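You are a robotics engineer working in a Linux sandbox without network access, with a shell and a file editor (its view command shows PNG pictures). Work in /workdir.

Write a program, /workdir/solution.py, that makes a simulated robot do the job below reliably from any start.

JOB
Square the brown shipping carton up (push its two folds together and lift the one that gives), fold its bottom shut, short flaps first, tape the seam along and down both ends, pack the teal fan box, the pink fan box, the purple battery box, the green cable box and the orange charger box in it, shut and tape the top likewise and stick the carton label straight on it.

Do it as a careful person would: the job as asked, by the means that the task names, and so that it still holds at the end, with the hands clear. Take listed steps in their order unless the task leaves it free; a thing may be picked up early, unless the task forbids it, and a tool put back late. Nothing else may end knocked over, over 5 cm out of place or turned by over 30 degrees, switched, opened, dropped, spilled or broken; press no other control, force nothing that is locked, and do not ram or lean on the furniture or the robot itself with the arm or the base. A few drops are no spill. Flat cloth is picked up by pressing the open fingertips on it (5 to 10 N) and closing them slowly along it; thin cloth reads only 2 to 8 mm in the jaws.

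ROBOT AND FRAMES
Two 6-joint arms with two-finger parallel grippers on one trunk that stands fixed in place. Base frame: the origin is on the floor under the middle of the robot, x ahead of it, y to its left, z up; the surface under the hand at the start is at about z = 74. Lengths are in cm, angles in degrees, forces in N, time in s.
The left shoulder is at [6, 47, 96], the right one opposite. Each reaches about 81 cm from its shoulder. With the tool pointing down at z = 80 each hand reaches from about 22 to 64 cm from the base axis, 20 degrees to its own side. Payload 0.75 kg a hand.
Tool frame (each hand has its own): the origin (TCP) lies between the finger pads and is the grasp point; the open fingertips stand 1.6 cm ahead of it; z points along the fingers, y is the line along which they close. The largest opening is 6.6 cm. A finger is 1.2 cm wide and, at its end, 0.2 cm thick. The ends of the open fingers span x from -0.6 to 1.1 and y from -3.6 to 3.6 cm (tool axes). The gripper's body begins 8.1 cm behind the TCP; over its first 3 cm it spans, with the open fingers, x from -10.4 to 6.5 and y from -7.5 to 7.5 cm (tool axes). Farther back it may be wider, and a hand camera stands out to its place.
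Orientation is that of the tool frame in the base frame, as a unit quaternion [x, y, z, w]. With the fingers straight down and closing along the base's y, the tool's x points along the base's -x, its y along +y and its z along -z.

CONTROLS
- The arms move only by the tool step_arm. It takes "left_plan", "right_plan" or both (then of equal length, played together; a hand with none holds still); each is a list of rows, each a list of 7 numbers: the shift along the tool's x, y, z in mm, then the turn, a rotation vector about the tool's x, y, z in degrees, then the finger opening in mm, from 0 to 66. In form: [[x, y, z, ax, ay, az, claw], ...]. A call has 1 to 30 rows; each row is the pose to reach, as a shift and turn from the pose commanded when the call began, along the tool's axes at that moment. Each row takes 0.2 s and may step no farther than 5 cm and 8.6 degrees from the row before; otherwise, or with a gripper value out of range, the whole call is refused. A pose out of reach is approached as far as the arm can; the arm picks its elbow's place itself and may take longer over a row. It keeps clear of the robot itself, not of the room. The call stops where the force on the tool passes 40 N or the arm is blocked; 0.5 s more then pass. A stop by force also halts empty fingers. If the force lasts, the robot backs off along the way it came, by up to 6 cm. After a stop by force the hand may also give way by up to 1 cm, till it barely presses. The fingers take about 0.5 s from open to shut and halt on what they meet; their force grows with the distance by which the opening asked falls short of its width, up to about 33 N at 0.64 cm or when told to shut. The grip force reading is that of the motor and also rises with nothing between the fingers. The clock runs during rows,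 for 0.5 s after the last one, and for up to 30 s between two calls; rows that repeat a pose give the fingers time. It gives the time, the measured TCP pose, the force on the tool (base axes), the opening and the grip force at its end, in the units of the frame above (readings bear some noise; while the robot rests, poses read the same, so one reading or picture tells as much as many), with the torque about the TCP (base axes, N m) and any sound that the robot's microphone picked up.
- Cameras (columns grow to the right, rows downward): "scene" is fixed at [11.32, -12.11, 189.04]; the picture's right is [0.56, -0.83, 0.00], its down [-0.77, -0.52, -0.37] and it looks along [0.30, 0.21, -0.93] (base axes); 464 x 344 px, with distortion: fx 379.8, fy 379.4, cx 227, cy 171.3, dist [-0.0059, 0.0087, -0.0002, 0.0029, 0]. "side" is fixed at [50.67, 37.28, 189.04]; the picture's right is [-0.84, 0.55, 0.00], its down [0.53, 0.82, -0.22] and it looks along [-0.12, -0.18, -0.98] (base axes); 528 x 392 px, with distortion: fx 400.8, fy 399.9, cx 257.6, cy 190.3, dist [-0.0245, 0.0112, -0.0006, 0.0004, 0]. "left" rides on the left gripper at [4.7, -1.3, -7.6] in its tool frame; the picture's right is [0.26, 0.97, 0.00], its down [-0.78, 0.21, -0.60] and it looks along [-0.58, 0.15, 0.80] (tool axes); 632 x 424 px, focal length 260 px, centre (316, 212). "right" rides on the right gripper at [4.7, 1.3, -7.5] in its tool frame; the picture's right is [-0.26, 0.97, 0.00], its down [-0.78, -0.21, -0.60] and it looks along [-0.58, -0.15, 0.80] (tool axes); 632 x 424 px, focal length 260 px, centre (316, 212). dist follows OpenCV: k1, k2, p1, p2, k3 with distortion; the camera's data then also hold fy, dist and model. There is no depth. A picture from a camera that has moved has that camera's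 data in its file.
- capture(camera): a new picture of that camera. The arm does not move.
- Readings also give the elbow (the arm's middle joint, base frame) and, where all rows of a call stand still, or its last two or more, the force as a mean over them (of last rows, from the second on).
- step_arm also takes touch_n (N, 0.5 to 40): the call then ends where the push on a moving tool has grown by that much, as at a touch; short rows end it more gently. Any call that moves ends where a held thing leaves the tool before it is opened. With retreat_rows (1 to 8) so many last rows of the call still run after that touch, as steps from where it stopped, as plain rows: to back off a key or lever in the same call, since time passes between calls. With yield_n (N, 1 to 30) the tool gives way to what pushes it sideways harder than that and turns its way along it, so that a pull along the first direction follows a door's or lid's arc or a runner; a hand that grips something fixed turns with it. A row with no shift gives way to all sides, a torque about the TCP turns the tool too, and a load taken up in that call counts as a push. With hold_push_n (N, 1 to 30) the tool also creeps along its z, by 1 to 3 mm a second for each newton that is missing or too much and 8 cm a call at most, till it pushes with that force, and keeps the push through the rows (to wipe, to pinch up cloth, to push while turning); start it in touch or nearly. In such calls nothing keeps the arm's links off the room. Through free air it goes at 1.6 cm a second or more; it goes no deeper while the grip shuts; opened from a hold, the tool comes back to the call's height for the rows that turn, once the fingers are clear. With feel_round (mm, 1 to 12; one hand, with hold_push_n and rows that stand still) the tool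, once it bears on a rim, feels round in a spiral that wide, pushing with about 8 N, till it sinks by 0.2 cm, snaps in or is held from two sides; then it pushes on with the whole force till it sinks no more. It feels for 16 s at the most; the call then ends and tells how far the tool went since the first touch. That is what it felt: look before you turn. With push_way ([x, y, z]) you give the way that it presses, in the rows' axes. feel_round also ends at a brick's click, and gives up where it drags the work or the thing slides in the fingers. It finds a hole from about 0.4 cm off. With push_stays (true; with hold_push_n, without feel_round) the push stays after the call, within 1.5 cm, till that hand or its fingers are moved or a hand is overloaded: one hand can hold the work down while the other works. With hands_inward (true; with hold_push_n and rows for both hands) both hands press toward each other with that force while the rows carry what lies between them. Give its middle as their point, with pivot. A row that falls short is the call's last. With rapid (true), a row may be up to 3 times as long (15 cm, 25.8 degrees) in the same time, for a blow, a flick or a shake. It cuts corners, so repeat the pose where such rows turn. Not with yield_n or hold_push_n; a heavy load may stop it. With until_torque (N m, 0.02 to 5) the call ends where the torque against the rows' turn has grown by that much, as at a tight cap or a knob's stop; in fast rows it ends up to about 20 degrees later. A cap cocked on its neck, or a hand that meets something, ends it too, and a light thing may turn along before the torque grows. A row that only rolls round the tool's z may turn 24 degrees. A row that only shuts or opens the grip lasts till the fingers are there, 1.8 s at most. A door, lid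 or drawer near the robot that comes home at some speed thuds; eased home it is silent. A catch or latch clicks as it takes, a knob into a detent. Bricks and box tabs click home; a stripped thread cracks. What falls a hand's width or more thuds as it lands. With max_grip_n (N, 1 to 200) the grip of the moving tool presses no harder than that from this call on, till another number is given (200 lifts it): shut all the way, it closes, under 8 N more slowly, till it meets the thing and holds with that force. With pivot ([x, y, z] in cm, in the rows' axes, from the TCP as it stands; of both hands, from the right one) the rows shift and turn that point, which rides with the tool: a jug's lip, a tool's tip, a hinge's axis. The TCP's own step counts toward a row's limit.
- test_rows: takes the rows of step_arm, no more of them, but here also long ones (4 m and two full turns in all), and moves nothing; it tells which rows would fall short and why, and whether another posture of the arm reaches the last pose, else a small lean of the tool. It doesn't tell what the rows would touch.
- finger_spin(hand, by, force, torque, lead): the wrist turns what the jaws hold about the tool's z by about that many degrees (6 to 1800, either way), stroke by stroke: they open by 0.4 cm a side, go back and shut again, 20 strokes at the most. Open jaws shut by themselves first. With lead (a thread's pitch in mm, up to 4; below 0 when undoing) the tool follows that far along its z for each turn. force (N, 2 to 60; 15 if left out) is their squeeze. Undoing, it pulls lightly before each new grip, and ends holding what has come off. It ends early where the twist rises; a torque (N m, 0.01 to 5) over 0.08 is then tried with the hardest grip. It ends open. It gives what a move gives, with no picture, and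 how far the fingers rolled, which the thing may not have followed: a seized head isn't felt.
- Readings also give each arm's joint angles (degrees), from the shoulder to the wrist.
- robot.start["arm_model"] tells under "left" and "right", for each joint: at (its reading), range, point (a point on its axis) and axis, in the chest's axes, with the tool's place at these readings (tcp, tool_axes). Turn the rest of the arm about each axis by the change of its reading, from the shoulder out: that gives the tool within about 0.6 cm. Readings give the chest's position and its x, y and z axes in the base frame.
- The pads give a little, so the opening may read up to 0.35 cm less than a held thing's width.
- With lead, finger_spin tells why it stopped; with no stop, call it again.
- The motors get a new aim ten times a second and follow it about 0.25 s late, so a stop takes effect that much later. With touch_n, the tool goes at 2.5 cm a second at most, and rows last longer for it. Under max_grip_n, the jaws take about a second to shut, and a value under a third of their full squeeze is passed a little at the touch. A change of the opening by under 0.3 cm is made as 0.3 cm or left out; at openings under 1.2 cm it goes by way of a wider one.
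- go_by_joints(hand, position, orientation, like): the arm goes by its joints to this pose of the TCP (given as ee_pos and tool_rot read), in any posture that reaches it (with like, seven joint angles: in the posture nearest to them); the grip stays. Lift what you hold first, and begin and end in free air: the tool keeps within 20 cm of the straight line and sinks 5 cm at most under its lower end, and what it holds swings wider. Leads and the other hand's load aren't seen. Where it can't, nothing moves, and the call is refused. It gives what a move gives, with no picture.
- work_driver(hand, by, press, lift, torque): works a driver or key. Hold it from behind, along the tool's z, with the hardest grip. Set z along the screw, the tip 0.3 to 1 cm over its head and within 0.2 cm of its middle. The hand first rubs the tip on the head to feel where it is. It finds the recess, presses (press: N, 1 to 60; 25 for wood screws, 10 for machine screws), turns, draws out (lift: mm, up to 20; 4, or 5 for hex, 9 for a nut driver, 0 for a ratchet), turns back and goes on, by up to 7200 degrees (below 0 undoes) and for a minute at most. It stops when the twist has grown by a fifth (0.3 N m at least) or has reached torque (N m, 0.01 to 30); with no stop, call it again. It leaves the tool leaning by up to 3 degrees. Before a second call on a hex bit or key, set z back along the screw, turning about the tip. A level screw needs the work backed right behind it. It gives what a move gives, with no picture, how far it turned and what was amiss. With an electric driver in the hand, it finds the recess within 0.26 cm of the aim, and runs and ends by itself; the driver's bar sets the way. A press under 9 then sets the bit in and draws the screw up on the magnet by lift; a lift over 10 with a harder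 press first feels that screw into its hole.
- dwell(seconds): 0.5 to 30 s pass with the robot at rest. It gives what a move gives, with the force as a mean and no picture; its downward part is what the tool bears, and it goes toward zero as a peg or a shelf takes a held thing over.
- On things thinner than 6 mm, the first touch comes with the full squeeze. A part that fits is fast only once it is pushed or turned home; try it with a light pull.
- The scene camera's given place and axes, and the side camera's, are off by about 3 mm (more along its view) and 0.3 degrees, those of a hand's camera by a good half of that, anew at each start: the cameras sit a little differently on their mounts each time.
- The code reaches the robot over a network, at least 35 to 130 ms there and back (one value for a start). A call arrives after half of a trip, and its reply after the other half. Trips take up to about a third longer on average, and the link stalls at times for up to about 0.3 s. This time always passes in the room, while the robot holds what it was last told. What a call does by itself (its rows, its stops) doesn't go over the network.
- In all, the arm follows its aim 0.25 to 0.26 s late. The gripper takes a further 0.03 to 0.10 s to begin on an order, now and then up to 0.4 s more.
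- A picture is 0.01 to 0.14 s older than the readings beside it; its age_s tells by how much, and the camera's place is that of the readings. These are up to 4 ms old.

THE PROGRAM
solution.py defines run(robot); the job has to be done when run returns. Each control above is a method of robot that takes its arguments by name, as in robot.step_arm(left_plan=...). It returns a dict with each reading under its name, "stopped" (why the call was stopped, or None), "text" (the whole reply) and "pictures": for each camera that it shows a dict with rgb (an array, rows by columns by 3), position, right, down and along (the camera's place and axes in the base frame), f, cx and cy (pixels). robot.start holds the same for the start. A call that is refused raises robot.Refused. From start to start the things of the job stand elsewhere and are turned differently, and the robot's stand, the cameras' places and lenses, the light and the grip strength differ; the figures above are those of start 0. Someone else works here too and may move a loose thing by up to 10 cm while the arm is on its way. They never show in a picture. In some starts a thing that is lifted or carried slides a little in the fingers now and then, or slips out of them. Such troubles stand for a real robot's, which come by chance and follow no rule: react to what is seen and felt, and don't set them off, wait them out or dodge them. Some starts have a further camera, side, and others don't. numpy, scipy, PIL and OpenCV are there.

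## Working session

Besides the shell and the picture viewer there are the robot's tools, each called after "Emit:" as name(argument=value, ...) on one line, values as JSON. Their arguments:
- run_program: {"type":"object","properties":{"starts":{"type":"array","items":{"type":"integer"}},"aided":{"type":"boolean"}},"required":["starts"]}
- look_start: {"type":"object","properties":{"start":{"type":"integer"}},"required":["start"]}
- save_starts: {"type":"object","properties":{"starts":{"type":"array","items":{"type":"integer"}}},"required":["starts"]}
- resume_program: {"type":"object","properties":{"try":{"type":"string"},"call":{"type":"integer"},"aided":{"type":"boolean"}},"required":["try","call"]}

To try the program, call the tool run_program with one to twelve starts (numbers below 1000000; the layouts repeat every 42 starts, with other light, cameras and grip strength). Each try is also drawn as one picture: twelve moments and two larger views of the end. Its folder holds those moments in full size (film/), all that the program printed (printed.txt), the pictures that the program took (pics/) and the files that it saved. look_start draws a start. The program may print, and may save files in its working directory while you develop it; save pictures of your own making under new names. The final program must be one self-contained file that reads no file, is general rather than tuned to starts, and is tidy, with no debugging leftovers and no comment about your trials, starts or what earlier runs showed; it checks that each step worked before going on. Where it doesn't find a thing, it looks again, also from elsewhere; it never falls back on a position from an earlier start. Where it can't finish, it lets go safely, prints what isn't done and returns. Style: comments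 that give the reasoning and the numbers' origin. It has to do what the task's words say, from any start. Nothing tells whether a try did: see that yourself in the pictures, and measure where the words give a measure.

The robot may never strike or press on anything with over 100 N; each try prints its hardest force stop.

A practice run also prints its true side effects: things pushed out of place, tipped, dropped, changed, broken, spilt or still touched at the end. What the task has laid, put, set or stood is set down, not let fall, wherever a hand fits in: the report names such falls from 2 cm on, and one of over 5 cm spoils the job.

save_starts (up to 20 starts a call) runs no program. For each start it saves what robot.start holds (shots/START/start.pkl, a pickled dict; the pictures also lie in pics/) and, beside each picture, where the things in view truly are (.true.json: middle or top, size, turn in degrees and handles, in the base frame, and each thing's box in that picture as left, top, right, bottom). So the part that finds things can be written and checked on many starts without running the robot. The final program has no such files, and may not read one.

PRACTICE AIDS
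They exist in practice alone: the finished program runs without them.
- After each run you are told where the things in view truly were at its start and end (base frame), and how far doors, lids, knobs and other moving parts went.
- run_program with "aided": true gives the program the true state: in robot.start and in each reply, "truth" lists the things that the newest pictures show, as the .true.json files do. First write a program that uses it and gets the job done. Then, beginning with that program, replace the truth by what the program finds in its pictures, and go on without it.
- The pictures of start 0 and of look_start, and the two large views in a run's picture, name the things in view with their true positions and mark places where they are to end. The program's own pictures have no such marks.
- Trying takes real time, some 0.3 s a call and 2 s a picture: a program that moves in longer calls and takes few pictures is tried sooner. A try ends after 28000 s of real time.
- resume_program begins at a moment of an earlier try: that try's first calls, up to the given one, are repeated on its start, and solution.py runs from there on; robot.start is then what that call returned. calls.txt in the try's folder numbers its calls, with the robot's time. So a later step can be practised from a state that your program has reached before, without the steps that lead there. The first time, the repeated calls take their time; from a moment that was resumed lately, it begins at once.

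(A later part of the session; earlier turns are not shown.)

```bash
cd /workdir && cat src/4_bench.py src/5_carton.py
```

```text
# ---------------------------------------------------------------------------------------------
# The bench: what stands where
# ---------------------------------------------------------------------------------------------

def looking(target, axes, distance):
    """Has the target in the half of the hand camera's picture that the fingers leave free."""
    return Way(target, axes, OPEN, at=vec(4.7, 0, -7.6) + distance * vec(-sin(17), 0, cos(17)))


class Bench:
    """Finds the things and keeps their places."""

    def __init__(self, robot):
        self.arms = Arms(robot)
        self.eyes = Eyes(robot, self.arms)
        self.left, self.right = self.both = self.arms.both
        self.move = self.arms.move
        self.carton = self.angle = self.spot = self.gun = self.label = None
        self.twist = 0.0
        self.boxes = {}

    def lookout(self, arm, back=0):
        """High and to the side of the carton, looking at it and hiding little from the fixed cameras."""
        return looking(vec(37, 4, 80), pointing(-70 * arm.side, 62), 47 + back)

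    def withdraw(self, *arms):
        self.move({arm: self.lookout(arm) for arm in arms}, step=4, turn=8, swing=True)

    def views(self, *arms):
        return self.eyes.room() + [self.eyes.hand(arm) for arm in arms]

    def sweep(self, arm):
        """Views of this arm's side of the table from above, for what the fixed cameras miss."""
        for x, y in ((33, 40), (50, 36), (42, 20)):
            self.move({arm: looking(vec(x, y * arm.side, TABLE), DOWN, 42)}, step=4, turn=8, swing=True)
            yield self.eyes.hand(arm)

    def seek(self, thing, arm, views, allowed=lambda points: True):
        """The thing's place, if need be after looking from elsewhere."""
        place = thing.search(views, allowed)
        if place is None:
            views = list(self.sweep(arm))
            place = thing.search(views + self.eyes.room(), allowed)
            self.withdraw(arm)
        if place is None:
            raise Trouble(f"the {thing.name} is nowhere to be seen")
        return place

    def seek_box(self, colour, views):
        """The orange box is nearly the colour of the carton and of the leaflet's drawings; it is not sought there."""
        def allowed(points):
            beside = (np.abs(self.carton.local(points)[..., :2]) > self.footprint).any(-1)
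            return (beside & (points[..., 1] > 8) & ((points[..., 0] < self.far) | (points[..., 1] > 28))
                    if colour == "orange" else points[..., 1] > -15)
        return self.seek(BOXES[colour], self.left, views, allowed)

    def seek_gun(self, views):
        return self.seek(GUN, self.right, views, lambda points: points[..., 1] < 5)

    def seek_label(self, views):
        return self.seek(LABEL, self.right, views, lambda points: points[..., 1] < -18)

    def survey(self):
        """Calibrates the arms, lines the fixed cameras up with them on the flat carton, and finds all things."""
        self.arms.zero(*self.both)
        self.eyes.calibrate()
        self.withdraw(*self.both)
        views = self.views(*self.both)
        rough = self.seek(FLAT_CARTON, self.right, views)
        self.carton, self.footprint = FLAT_CARTON.refine(views[-2:], rough) or rough, (15, 22)
        self.eyes.line_up(views, CARD, placed(self.carton, *FLAT_CARTON.parts))
        self.move({arm: looking(vec(41, 38 * arm.side, TABLE), DOWN, 45) for arm in self.both},
                  step=4, turn=8, swing=True)
        views += [self.eyes.hand(arm) for arm in self.both]
        self.measure_table(views)
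        self.gun, self.label = self.seek_gun(views), self.seek_label(views)
        self.boxes = {colour: self.seek_box(colour, views) for colour in BOXES}
        self.withdraw(*self.both)

    def measure_table(self, views):
        """The table's near edge, the wall 5 cm beyond its left end, and the leaflet's foot behind the carton."""
        grid = table_grid(0)
        green = np.max([view.sample(view.mask("table"), grid) for view in views[-2:]], axis=0)
        self.near = grid[np.argmax(green.mean(1) > 0.1), 0, 0]
        self.wall = grid[0, green.mean(0) > 0.1, 1].max(initial=55) + 5
        steepest = min(views[:len(self.eyes.fixed)], key=lambda view: view.axes[2, 2])
        paper = cv2.blur(steepest.sample(steepest.mask("white"), grid), (9, 3)) > 0.6
        paper &= (grid[..., 0] > 45) & (np.abs(grid[..., 1] - 5) < 20)
        self.far = grid[paper, 0].min(initial=76)

    def gap(self, points):
        """How far each point is from the loose things and the leaflet."""
        blocks = [*gun_blocks(self.gun), feeder_block(self.label),
                  *(Block(place, SIZES[colour]) for colour, place in self.boxes.items())]
        return np.min([self.far - points[..., 0], *(b.gap(points) for b in blocks)], axis=0)

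    def roomiest(self, places, points, margin, cost):
        """The cost and the cheapest of these places, where the points keep their margin or come nearest to it."""
        turns = {yaw: points @ rot(Z, yaw).T for yaw in {place.yaw for place in places}}
        lack = np.maximum(margin - self.gap(np.array([turns[p.yaw] + (p.x, p.y, TABLE) for p in places])), 0).max(1)
        costs = 20 * lack + [cost(place) for place in places]
        return costs.min(), places[costs.argmin()]

    def find_carton(self, thing, *arms, spread=(3, 3, 10)):
        """Looks where the carton was left, then as far around as someone may have moved it."""
        for attempt in range(3):
            views = self.views(*arms)
            place = thing.refine(views, self.carton, spread)
            if place is None or place.distance(self.carton) > 3:
                place = thing.refine(views, thing.refine(views, self.carton, (12, 12, 30)) or self.carton, spread)
            if place:
                self.carton = replace(place, yaw=self.carton.yaw + wrap(place.yaw - self.carton.yaw, 180))
                return views
            if arms:
                self.move({arm: self.lookout(arm, 3 + 3 * attempt) for arm in arms}, swing=True)
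        raise Trouble("the carton does not look as it should by now")

    def approach(self, arm, thing, place, hover, seek):
        """Hovers over the thing until a look from there finds it right under the hand."""
        for attempt in range(5):
            self.move({arm: hover(place)}, step=4, swing=True)
            self.arms.settle(arm)
            found = thing.refine([self.eyes.hand(arm)], place)
            print('approach', thing.name, *(np.round(list(vars(p).values()), 2) for p in (place, found) if p))
            if found and found.distance(place) < 1.5:
                hover(found)
                return found
            if found is None:
                self.withdraw(arm)
            place = found or seek(self.views(arm))
        raise Trouble(f"the {thing.name} is not found from near by")


# ---------------------------------------------------------------------------------------------
# Squaring, turning and tumbling the carton
# ---------------------------------------------------------------------------------------------

FLAT_HALF = 21.4  # from the flat carton's middle to a fold


def finger(side):
    """The end of one open finger, in the tool's axes."""
    return vec(0, side * OPEN / 2, 1.6)


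class Handler(Bench):

    def make_room(self):
        """Slides the flat carton under two fingertips to where the hands fit in beside its folds."""
        hands = np.array([(x, side * (FLAT_HALF + out), z) for x in (-1.5, 0, 1.5)
                          for side, out, z in ((1, 1.4, 0), (1, 3.4, 3), (1, 5.6, 6.4), (-1, 1.4, 0), (-1, 3.6, 5.6))])
        rim = np.array([(x, y, 0.5) for x in np.linspace(-14.2, 14.2, 13) for y in np.linspace(-FLAT_HALF, FLAT_HALF, 19)
                        if abs(x) > 14 or abs(y) > 21])

        def cost(place):
            effort = 0.3 * place.distance(now) + 0.02 * abs(place.yaw - now.yaw) + (4 + 3 * attempt) * (place != now)
            reach = max(place.x - 45, 0) + max(place.y - 13, 0) + 2 * max(max(self.near + 11, 33) - place.x, 0)
            return effort + reach + 0.5 * max(abs(place.yaw) - 7, 0)

        def tip(arm, place, height, push=0 * Z):
            return arm.reaching(Way(place(0, 13 * arm.side, height), DOWN, 0, push))

        for attempt in range(3):
            now = self.carton
            places = [Place(now.x + dx, now.y + dy, now.yaw * share) for dx in range(-12, 9)
                      for dy in np.arange(-9, 9.1, 0.5) for share in (0, 0.25, 0.5, 0.75, 1)]
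            # The hands may also take the folds a little off their middle.
            choices = {aside: self.roomiest(places, np.r_[hands + aside * X, rim], 0.6, cost) for aside in (0, -1.5, -3, 2)}
            self.aside = min(choices, key=lambda aside: choices[aside][0] + abs(aside))
            goal = choices[self.aside][1]
            print('roomiest', np.round(list(vars(goal).values()), 1), self.aside, round(choices[self.aside][0], 1))
            if goal == now:
                return
            self.move({arm: tip(arm, now, 12) for arm in self.both}, swing=True)
            self.move({arm: tip(arm, now, 3) for arm in self.both})
            # The table's friction, about half the push, is added along the way.
            drag = {arm: 2.5 * unit(tip(arm, goal, 0).point - tip(arm, now, 0).point) - 5 * Z for arm in self.both}
            self.move({arm: [tip(arm, now, 1, -5 * Z), tip(arm, goal, 1, drag[arm]), tip(arm, goal, 1),
                             tip(arm, goal, 4), tip(arm, goal, 12)] for arm in self.both}, step=1)
            self.withdraw(*self.both)
            self.carton = goal
            self.find_carton(FLAT_CARTON, *self.both, spread=(6, 6, 15))

    def on_edge(self, floor, angle, push=(0, 0), off=(0, 0)):
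        """The open right hand astride the tube's upper edge: one pad beside it, one fingertip on top.

        `floor` is the wall that lies on the table; `push` and `off` are inward and upward.
        """
        tilt = np.interp(angle, (10, 30), (18, 24))
        depth = OPEN * sin(tilt)
        return Way(floor(*upper_edge(-1, angle) + (self.aside, off[0] + depth * sin(tilt), off[1] - depth)),
                   floor.axes @ rot(X, tilt) @ DOWN, OPEN, floor.axes @ vec(0, *push), finger(-1))

    def at_fold(self, floor, angle, push, off=0.0, height=0.0):
        """The left fingers as a stop at the fold that stays down, leaning clear of the rising wall."""
        return Way(floor(self.aside, LONG - 0.1 + off, self.level[self.left] + height + np.interp(angle, (10, 40), (0, 0.5))),
                   floor.axes @ rot(X, -max(19, angle - 50)) @ DOWN, 0, floor.axes @ vec(0, -push, -push / 8))

    def prise(self, force):
        """Pushes the folds together and lifts the right one; tells whether the carton gave.

        Flat, it is close to a dead centre: it opens only if the long walls take the push, so the
        left fingers lean until their tip meets the lower layer and the right ones bear on the upper.
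        """
        floor = self.carton.moved(0, FLAT_HALF - LONG + BOARD)

        def station(arm, angle, push, off, height):
            if arm is self.left:
                return self.at_fold(floor, angle, push, off, height)
            return Way(floor(*upper_edge(-1, angle) + (self.aside, 0.3 - off, self.level[arm] + height - 1.3)),
                       floor.axes @ rot(X, 3 + 0.5 * angle) @ DOWN, 0, floor.axes @ Y * push)

        def go(*stations, **how):
            self.move({arm: [station(arm, *numbers) for numbers in stations] for arm in self.both}, **how)

        self.level = dict.fromkeys(self.both, 0.0)
        go((2, 0, 1, 12), swing=True)
        go((2, 0, 1, 2))
        self.arms.settle(*self.both)
        for arm in self.both:
            self.level[arm] = self.arms.touch(arm, station(arm, 2, 0, 1, -1), 6, step=0.2) - 1
            self.move({arm: station(arm, 2, 0, 1, 0.3)}, touching=True)
        print('level', np.round(list(self.level.values()), 2))
        if max(self.level.values()) > 0.8:
            raise Trouble("a hand finds no room beside the flat carton")
        go((2, 0, 1, 0), (2, 2, 0, 0), (2, 8, 0, 0), (2, force, 0, 0), (8, force, 0, 0), step=0.6, hold=2)
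        go((12, 18, 0, 0), (17, 14, 0, 0), (25, 10, 0, 0), (45, 6, 0, 0), step=0.8)
        # Opened to 45 degrees, the folds are 2.8 cm closer than those of a carton lifted flat.
        opened = np.linalg.norm(self.left.here().point - self.right.here().point) < 2 * FLAT_HALF - 1.6
        if opened:
            go((62, 5, 0, 0), (45, 2, 0, 0), (30, 0, 0, 0), (15, 0, 1.3, 0), step=1.5, touching=True)
            self.move({self.right: self.right.way.shifted(7 * Z)})
            self.carton = floor
        else:
            go((25, 6, 0, 0), (2, 6, 0, 0), (2, 0, 1, 0), (2, 0, 1, 12), step=1.5)
            self.withdraw(*self.both)
        return opened

    def open_up(self, sagged):
        """Raises the tube against the left fingers, sliding it along to give them room, and holds it."""
        floor = self.carton
        for height, swing in ((9, True), (2, False), (0.1, False)):
            self.move({self.left: self.at_fold(floor, sagged, 0, 0.8, height),
                       self.right: self.on_edge(floor, sagged, off=(-1, height))}, step=2, swing=swing, touching=height < 1)
        slide = np.clip(floor.y - 3, 0, 16.5)
        stations = [(floor.moved(0, np.interp(angle, (max(sagged, 25), 80), (0, -slide))), angle, 5)
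                    for angle in np.linspace(sagged, 80, 6)]
        self.move({self.left: [self.at_fold(*station) for station in stations],
                   self.right: [self.on_edge(at, angle, (push, 0), (0, 0.3)) for at, angle, push in stations]},
                  step=1, turn=4)
        self.carton = stations[-1][0]
        self.move({self.right: self.on_edge(self.carton, 80, (3, -8))})
        aside = self.at_fold(self.carton, 80, 0, 3, 3)
        self.move({self.left: [self.at_fold(self.carton, 80, 0, 1.5, 1.5), aside, aside.shifted(19 * Z)]})

    def overbend(self, start):
        """The left fingertips lean the tube over to the folds' limit of 135 degrees and let the card set.

        Held there for some seconds, it springs back by just the 45 degrees to square.
        """
        def on_top(angle, push=0.0, height=0.0):
            return Way(self.carton(*upper_edge(1, angle) + (0, -5, height)), self.carton.axes @ DOWN, 0, -push * Z)

        self.move({self.left: on_top(start, 0, 4)}, swing=True)
        self.move({self.left: on_top(start, 7)}, step=1)
        if self.right.way.push.any():
            self.move({self.right: [self.on_edge(self.carton, start, off=off) for off in ((-1, 1), (-5, 7))]})
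        self.move({self.left: [on_top(a, np.interp(a, (100, 125), (7, 2))) for a in np.linspace(start, 137, 8)]}, step=1)
        self.arms.wait(6)
        self.move({self.left: [*(on_top(a, 2) for a in np.linspace(135, 93, 6)), on_top(93, 0, 1), on_top(93, 0, 6)]}, step=1)
        self.withdraw(*self.both)

    def find_tube(self):
        views = self.views(*self.both)
        numbers = self.carton.x, self.carton.y, self.carton.yaw, 80
        for spread in ((8, 8, 15, 70), (2, 2, 5, 10)):
            numbers = fit(views, CARD, tube, numbers, spread)
        self.carton, self.angle = Place(*numbers[:3]), numbers[3]
        print('tube', np.round(numbers, 1))

    def open_flat(self):
        for force in (22, 26, 28):
            self.find_carton(FLAT_CARTON, *self.both)
            self.make_room()
            if self.prise(force):
                self.angle = 11
                return
        raise Trouble("the flat carton does not open")

    def square(self):
        if self.angle is None:
            self.open_flat()
        else:
            self.find_tube()
        for _ in range(4):
            if self.angle < 65:
                self.open_up(self.angle)
            self.overbend(80 if self.angle < 65 else self.angle)
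            self.find_tube()
            if abs(self.angle - 90) < 9:
                return
        raise Trouble("the carton does not stay square")

    def on_flap_edge(self, arm, place, foot, pitch, height, claw, back=0.0, angle=90):
        """A hand at the short flap that faces the robot while the carton lies; at a pitch of 90 it stands.

        `foot` is how far the carton reaches from its walls' middle to the end that it will stand on.
        The hands are nearly level and high on the flaps: so they pass over the robot's base plate
        at first, and are still within reach at the end.
        """
        frame, skew = place.axes @ rot(Y, pitch), rot(X, angle - 90)
        middle = place(0, 0, WIDE * cos(pitch) + foot * sin(pitch) + height)
        point = vec(2.6 - WALL / 2 - FLAP - back, arm.side * (LONG - BOARD / 2), -WIDE) + skew @ Z * (WIDE + 6.9)
        return Way(middle + frame @ point, frame @ skew @ pointing(0, self.dip + 2 * back), claw, at=TCP)

    def choose_dip(self):
        """The flattest grip on the lying carton's flaps at which the hands' cameras clear the base plate."""
        for self.dip in range(3, 16, 2):
            ways = {arm: self.on_flap_edge(arm, self.carton, 0, 0, -0.3, 0, 0, self.angle) for arm in self.both}
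            if all(clearance(*arm.forward(arm.asked(way)), BASE) > 0.3 for arm, way in ways.items()):
                return

    def choose_spot(self, nearest, foot):
        """Where the standing carton is worked on: well on the table, in reach and with room to turn it."""
        def cost(place):
            beyond = any(arm.solve(self.on_flap_edge(arm, place, foot, 90, 0.5, 0), spare=2) is None for arm in self.both)
            return 0.3 * abs(place.y - 4) + 0.4 * place.x + 6 * max(self.near + 10.2 - place.x, 0) + 100 * beyond

        places = [Place(x, y) for x in np.arange(nearest, 45, 0.5) for y in np.arange(-4, 14, 0.5)]
        _, self.spot = self.roomiest(places, np.r_[disc(16.2, (0, 0, 0.5)), disc(17.5, (0, 0, 6))], 0.5, cost)

    def stand_up(self, foot, first=0):
        """Pinches the short flaps of the carton, which lies or stands at the `first` pitch, and stands it on the spot."""
        start = self.carton

        def go(*stations, **how):
            self.move({arm: [self.on_flap_edge(arm, place, foot, *rest) for place, *rest in stations]
                       for arm in self.both}, **how)

        go((start, first, 8 * cos(first), 5, 6, self.angle), swing=True)
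        go((start, first, 0, 5, 6, self.angle))
        go((start, first, 0, 5, 0, self.angle), step=1.5)
        self.arms.grip(0, *self.both)
        if not all(0.1 < arm.opening < 0.5 for arm in self.both):
            raise Trouble("the fingers missed the carton's flaps")
        go((start, first, 1.5, 0), *((start.toward(self.spot, share), first + share * (90 - first),
                                      np.interp(share, (0.83, 1), (1.5, 0.4)), 0) for share in np.arange(1, 10) / 9),
           step=2, turn=6)
        go((self.spot, 90, -0.3, 0), step=0.4, hold=2, touching=True)
        self.arms.grip(4, *self.both)
        self.move({arm: [replace(arm.way.shifted(vec(-4, 0, 0.5)), axes=pointing(0, 80)),
                         replace(arm.way.shifted(vec(-6, 0, 6)), axes=pointing(0, 65))] for arm in self.both}, step=2)
        self.withdraw(*self.both)
        self.carton, self.angle = self.spot, 90

    def stand_on_head(self):
        self.choose_dip()
        self.choose_spot(34, WALL / 2 + FLAP)
        self.stand_up(WALL / 2 + FLAP)
        self.find_carton(carton(WALL + 2 * FLAP, 0.4), *self.both)

    def lay_over(self):
        """Tips the carton, taped end away from the robot, onto its side; its end walls now bear a squeeze."""
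        self.dip = 3
        self.choose_spot(38.5, WALL / 2 + BOARD)
        start = self.carton
        goal = Place(self.spot.x + 1, self.spot.y)

        def station(arm, pitch, height, out=0.0, push=0.0):
            place = start.toward(goal, min(pitch / 40, 1))
            frame, outward = place.axes @ rot(Y, pitch), place.axes @ Y * arm.side
            middle = place(0, 0, (WALL / 2 + FLAP) * cos(pitch) + WIDE * sin(pitch) + height)
            return Way(middle + frame @ vec(-5, 0, -1) + outward * (LONG + out),
                       place.axes @ rot(X, 6 * arm.side) @ rot(Y, 0.87 * pitch + 10) @ pointing(-90 * arm.side, 0),
                       OPEN, -push * outward, vec(0, 0, 1.6))

        def go(*stations, **how):
            self.move({arm: [station(arm, *numbers) for numbers in stations] for arm in self.both}, **how)

        go((0, 8, 4), swing=True)
        go((0, 0, 3))
        go((0, 0, 0), (0, 0, 0, 10), step=0.8, hold=1)
        go((0, 3, 0, 10), step=1.2)
        go(*((pitch, 3, 0, 10) for pitch in range(10, 91, 20)), step=2)
        go((90, -0.5, 0, 10), step=1, hold=1)
        go((90, 0, 0.5), (90, 0, 3), step=1.2)
        go((90, 15, 6))
        self.withdraw(*self.both)
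        self.carton, self.angle = goal, 90
        self.find_carton(LYING_CARTON, *self.both, spread=(5, 3, 10))

    def stand_upright(self):
        self.choose_dip()
        self.stand_up(WALL / 2 + BOARD)
        self.find_carton(OPEN_CARTON, *self.both)

    def twist_to(self, goal, top, wall):
        """Turns the shut carton between open fingertips, the left ones on the wall that faces `wall`.

        They slide on the card, so only their push turns it; packed, it needs them toward opposite corners.
        """
        start = self.carton
        squeeze, aside, dip = (7, 0, 58) if self.boxes else (15, 2.5 * np.clip((goal.yaw - start.yaw) / 20, -1, 1), 65)

        def on_wall(arm, place, out, height=0.0, push=0.0):
            azimuth = place.yaw + wall + (0 if arm is self.left else 180)
            normal, along, _ = rot(Z, azimuth).T
            point = place(0, 0, top - 2.5 + height) + normal * ((LONG if wall % 180 else WIDE) + out) - along * aside
            return arm.reaching(Way(point, pointing(azimuth + 180, dip), OPEN, -push * normal))

        def go(*stations, **how):
            self.move({arm: [on_wall(arm, *station) for station in stations] for arm in self.both}, **how)

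        go((start, 2, 7), swing=True)
        go((start, 2.5, 4.5), (start, 2))
        go(*((start.toward(goal, share), 0, 0, squeeze) for share in np.linspace(0, 1, 10)), step=1.3)
        go((goal, 1.2), (goal, 2, 4), (goal, 2, 7))
        self.carton = goal
        self.withdraw(*self.both)
        self.find_carton(carton(top), *self.both, spread=(3, 3, 15))

    def turn_round(self, top):
        """By 180 degrees in three strokes, so that the other end faces the right hand."""
        for wall, yaw in ((90, 45), (0, 135), (-90, 180)):
            self.twist_to(replace(self.spot, yaw=yaw), top, wall)
        if abs(self.carton.yaw - 180) > 8:
            self.twist_to(replace(self.spot, yaw=180), top, -90)
        self.carton = self.carton.moved(yaw=-180)
```

```bash
cd /workdir && cat src/6_flaps.py src/7_tape.py
```

```text
# ---------------------------------------------------------------------------------------------
# Folding the flaps
# ---------------------------------------------------------------------------------------------

def on_flap(hinge, inward, angle, radius, off):
    """The point `off` outside a flap that is folded in by `angle` from upright."""
    return hinge + radius * (sin(angle) * inward + cos(angle) * Z) + off * (sin(angle) * Z - cos(angle) * inward)


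class Folder(Handler):
    """`rim` is the height of the long flaps' folds; those of the short ones lie a card's thickness lower."""

    def tip(self, point, azimuth, dip, roll=0, claw=0.0, down=0.0):
        """A hand in the carton's frame. Of an open one the finger farther from the robot is placed."""
        return Way(self.carton(*point), self.carton.axes @ pointing(azimuth, dip, roll), claw, -down * Z,
                   vec(0, -np.sign(azimuth) * claw / 2, TIP[2]))

    def crease_short_flaps(self, rim):
        """Folds both in at once, so that the pushes cancel, and holds them past level to set."""
        def station(arm, angle, radius=6.5, off=0.5):
            point = on_flap(vec(0, arm.side * (LONG - BOARD), rim - BOARD), -arm.side * Y, angle, radius, off)
            return self.tip(point, -90 * arm.side, 56)

        self.move({arm: station(arm, 0, 13, 3.5) for arm in self.both}, swing=True)
        self.move({arm: [station(arm, 0, 7, 3.5), *(station(arm, a) for a in np.linspace(0, 106, 10))]
                   for arm in self.both}, step=1.5, touching=True)
        self.arms.wait(4)
        self.move({arm: [station(arm, 90, 6, 1), station(arm, 90, 4.5, 6)] for arm in self.both}, step=2)

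    def fold_long_flaps(self, rim):
        """Ends with the left fingertips on both long flaps, astride the seam.

        The short flaps spring up by 30 degrees or more and would jam the long ones. So each hand holds
        one down, and the right hand's free finger starts the near long flap over them. The carton is
        so light that a flap only folds while one of the hands presses it onto the table.
        """
        left, right = self.both

        def on_short(height, down=0.0):
            return self.tip((4, LONG - 4.5, rim + height), -90, 30, down=down)

        def astride(x, height, roll, claw=OPEN, deep=3.6, down=0.0):
            return self.tip((x, deep + BOARD - LONG, rim + height), 90, 30, roll, claw, down)

        def on_long(side, angle, y, radius, dip, roll=0, claw=OPEN, force=3.0):
            """The outer fingertip on the far (side 1) or near long flap, pushing square to it."""
            hinge = vec(side * (WIDE - BOARD), y, rim)
            way = self.tip(on_flap(hinge, -side * X, angle, radius, 0.4), -90 * side, dip, roll, claw)
            return replace(way, at=vec(0, claw / 2, TIP[2]),
                           push=self.carton.axes @ on_flap(0 * Z, -side * X, angle, 0, -force))

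        self.move({left: on_short(9), right: astride(-4.5, 10, 0, OPEN, -3)}, swing=True)
        self.move({left: [on_short(7), on_short(5)], right: [astride(-4.5, 7, 0, deep=-3), astride(-4.5, 4.5, 0, deep=2)]})
        # Behind their tips the fingers bear on the end walls' rims.
        self.move({left: [on_short(-0.8), on_short(-1.1, 14)],
                   right: [astride(-4.5, -0.8, 0), astride(-4.5, -1.1, 0, down=12)]}, step=1.2, hold=1)
        # The inner finger rolls on the rim like a wheel, so that it does not drag the carton.
        self.move({right: [astride(x, height, roll, claw, down=12) for x, height, roll, claw in (
            (-4.1, -0.8, 30, OPEN), (-3.6, -0.5, 60, OPEN), (-3.1, -0.3, 85, OPEN), (-3, -0.3, 85, 5.6),
            (-3, -0.3, 85, 4.6))]}, step=0.8, turn=6)
        # Under 45 degrees the short flaps would wedge it, so the outer finger stays on it all the way down.
        self.move({right: [on_long(-1, angle, -6.7, 6.6, 30, roll, claw) for angle, roll, claw in (
            (57, 75, 4.4), (59, 55, 4.8), (61, 45, 5.3), (63, 35, 5.8), (75, 15, 5.8), (85, 0, 5.8))]}, step=0.8, turn=6)
        self.move({right: [*(on_long(-1, 90, -6.7, 6.4, 40, -10, claw, 5) for claw in (5.8, 4.4, 3, 1.5, 0)),
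                           on_long(-1, 90, -6.7, 6.4, 45, 0, 0, 12)]}, step=0.8, turn=6)
        self.move({left: [on_short(2), self.tip((4, 17, rim + 8), -90, 48), on_long(1, -20, 17, 7.5, 48, force=0),
                          on_long(1, -20, 7, 7.5, 48, force=0)]}, step=2)
        self.move({left: [*(on_long(1, angle, 7, np.interp(angle, (50, 90), (7.2, 6)), 48) for angle in range(-5, 86, 15)),
                          on_long(1, 90, 7, 5.8, 48, force=12)]}, step=1.2)
        free = right.way.shifted(2 * Z, push=0 * Z)
        self.move({right: [free, free.backed(9)]}, step=2)


# ---------------------------------------------------------------------------------------------
# Taping
# ---------------------------------------------------------------------------------------------

# In the gun's frame: where the handle is gripped, the roller's middle, and the centre of its 4.5 N.
HANDLE, ROLLER, GUN_CENTRE = vec(-8.5, -1.8, 2.9), vec(14.1, -5.0, 3.4), vec(2.5, 0.2, 2.9)
ROLLER_RADIUS, NOSE, TAPE = 1.1, 23.5, 4.8
IN_LINE = np.column_stack([Z, Y, -X])  # the gun's axes in the tool's, with the handle along the fingers


class Taper(Folder):

    def on_handle(self, raised=0.0, claw=0.0):
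        """The hand on the gun's handle, which is raised about the nose; at 50 degrees they are in line."""
        frame = self.gun.axes @ rot(X, self.lean)
        return Way(self.gun(*HANDLE) + NOSE * frame @ vec(1 - cos(raised), 0, sin(raised)),
                   frame @ pointing(0, np.interp(raised, (10, 50), (90, 50))), claw, at=TCP)

    def hanging(self, height):
        return Way(self.gun(*HANDLE + (-2, -0.6 * self.lean, NOSE + height)), self.gun.axes @ DOWN, 0, at=TCP)

    def take_gun(self, top):
        """Takes the gun so that it points along the fingers; held crosswise it would twist out of them.

        With its nose left on the table, it turns between the pads as the handle is raised.
        """
        right = self.right

        def hover(gun):
            self.gun = gun
            for self.lean in range(0, 21, 4):  # away from the carton, if that is within the hand's width
                way = self.on_handle(claw=5.6)
                if clearance(way.tcp, way.axes, [Block(self.carton, (2 * WIDE, 2 * LONG, top))]) > 0.7:
                    break
            return way.backed(11)

        for _ in range(3):
            self.approach(right, GUN, self.gun, hover, self.seek_gun)
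            self.move({right: self.on_handle(claw=5.6)}, step=1.5)
            self.arms.grip(0, right)
            if 1.9 < right.opening < 2.5:
                self.move({right: [self.on_handle(a) for a in range(4, 53, 4)]}, step=2, turn=5)
                right.load = 4.5, IN_LINE @ (GUN_CENTRE - HANDLE)
                self.move({right: [self.on_handle(50).toward(self.hanging(4), 0.5).shifted(1.5 * Z), self.hanging(4)]},
                          step=1.5, turn=4)
                return
            self.arms.grip(5.6, right)
            self.move({right: hover(self.gun)})
        raise Trouble("the tape gun's handle cannot be gripped")

    def put_gun(self):
        right = self.right
        self.move({right: self.hanging(5)}, swing=True)
        self.move({right: self.on_handle(50).shifted(2 * Z)}, step=1.5, turn=4, touching=True)
        right.load = None
        self.move({right: [self.on_handle(a) for a in range(50, 5, -4)]}, step=2, turn=5, touching=True)
        for _ in range(3):
            if self.arms.touch(right, self.on_handle().shifted(-0.6 * Z), 10, step=0.25) < 1.2:
                break
        self.arms.grip(5.6, right)
        self.move({right: self.on_handle(claw=5.6).backed(12)})

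    def return_gun(self):
        """From wherever the hand is with it: up and off the carton first."""
        right = self.right
        if right.load and right.opening > 1:
            if right.way.point[1] > self.carton.y - LONG - 8:
                self.move({right: replace(right.way.shifted(vec(0, -2, 4)), push=0 * Z)})
            self.move({right: self.rolling(-23, max(right.way.point[2] - TABLE, 12), 70)})
            self.put_gun()
        right.load = None

    def rolling(self, y, height, dip, along=0.0, down=0.0):
        """The gun's roller over the seam, its handle toward the right and raised by `dip`.

        Pressed down, the arm carries it sideways by a millimetre for each newton.
        """
        twist = rot(Y, self.twist)
        return Way(self.carton(-0.1 * down, y, height), self.carton.axes @ pointing(90, dip, 90) @ twist.T, 0,
                   self.carton.axes @ vec(0, along, -down), twist @ IN_LINE @ (ROLLER - HANDLE))

    def aim_gun(self, top, start, taped):
        """Hovers over the seam and finds how far the gun is twisted between the pads.

        The tape only takes within 1.3 cm of the seam, which is 3 degrees of twist. The left hand looks
        along the seam, or at the first strip's end, and sees the tape at the gun's nose.
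        """
        right, (across, ahead, _), self.twist = self.right, self.carton.axes.T, 0.0
        self.move({right: self.rolling(-20, max(top + 5, 18), 50)}, swing=True)
        for _ in range(4):
            self.move({right: self.rolling(start, top + ROLLER_RADIUS + 3, 45)})
            self.arms.settle(right)
            view, roller = self.eyes.hand(self.left), right.here(right.way.at).point
            nose, clear = view.band(view.tan, line(roller + ahead, 2 * Z), across, TAPE)
            if taped:
                seam, plain = view.band(view.tan, line(self.carton(0, LONG, top - 1), -2 * Z), across, TAPE)
            else:
                seam, plain = view.band(view.shade, line(self.carton(0, 5, top), 6 * ahead), across, 0.3)
            print('aim', np.round([nose, clear, seam, plain], 2))
            if clear < 0.15:
                break
            off = nose - (seam if plain > 0.1 and abs(seam) < 1.5 else 0)
            self.twist -= np.degrees(off / NOSE)
            if abs(off) < 0.7:
                return
        raise Trouble("the tape gun sits askew in the hand")

    def lay_strip(self, top, start):
        """Rolls tape from `start` along the seam, over its right end and down the wall, and cuts it.

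        It has been laid if it rips off the roll on each stretch and only snaps at the blade.
        The gun rocks in the jaws: on the top its roller trails by 2.5 cm, on the wall it hangs 2.7 cm low.
        """
        right, high, out = self.right, top + ROLLER_RADIUS, -LONG - ROLLER_RADIUS

        def roll(*stations, **how):
            self.arms.heard.clear()
            self.move({right: [self.rolling(*station) for station in stations]}, **how)
            return " ".join(self.arms.heard)

        roll((start, high + 2, 45))
        stretches = [roll((start, high + 0.5, 45), (start - 2, high - 0.8, 45, 0, 8), (start - 4, high - 0.8, 45, -2, 8), step=0.8)]
        if "rip" not in stretches[0]:
            roll((start - 4, high + 3, 45))
            return False
        stretches += [roll((-5, high - 0.8, 45, -3, 8), (out - 0.5, high - 0.8, 36, -1, 8), step=1)]
        corner = roll((out - 2, high + 0.4, 31, -2, 1), step=0.6)
        corner += roll((out - 1.5, top, 30, 0, 1), (out + 0.4, top - 0.2, 30, 6, 2), (out + 0.4, top - 1.3, 30, 6, 3), step=0.8)
        low = max(top - 5.5, 7)  # where the nose still clears the table
        wall = roll((out + 0.4, low, 30, 6, 3), step=1)
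        cut = roll((out - 0.6, low - 0.3, 48, 4, 3), (out - 2.2, low - 0.5, 65, 3, 2), step=1.5, turn=4)
        cut += roll((out - 4, low - 0.5, 65, 0, 1), (out - 9, low - 0.5, 65), step=1.5)
        print('strip', stretches, [corner, wall, cut])
        return (all("rip" in heard for heard in (*stretches, corner + wall))
                and "snap" not in "".join(stretches) + corner and "snap" in wall + cut)

    def tape_right_end(self, top, start, taped):
        """With the left hand holding the flaps down; it lets go afterwards."""
        for _ in range(4):
            self.take_gun(top)
            self.aim_gun(top, start, taped)
            laid = self.lay_strip(top, start)
            self.return_gun()
            if laid:
                break
        else:
            raise Trouble("the tape does not take")
        free = self.left.way.shifted(3 * Z, push=0 * Z)
        self.move({self.left: [free, free.backed(6)]})
        self.withdraw(*self.both)
        self.find_carton(carton(top), *self.both)

    def first_strip(self, top):
        self.withdraw(self.right)
        self.find_carton(carton(top), self.right)
        self.tape_right_end(top, 3, False)

    def second_strip(self, top):
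        astride = self.tip((OPEN / 2, LONG - 1.6, top), -90, 38, claw=OPEN)
        self.move({self.left: astride.shifted(4 * Z)}, swing=True)
        self.move({self.left: [astride, replace(astride, push=-12 * Z)]}, step=1.2)
        self.tape_right_end(top, 8, True)
```

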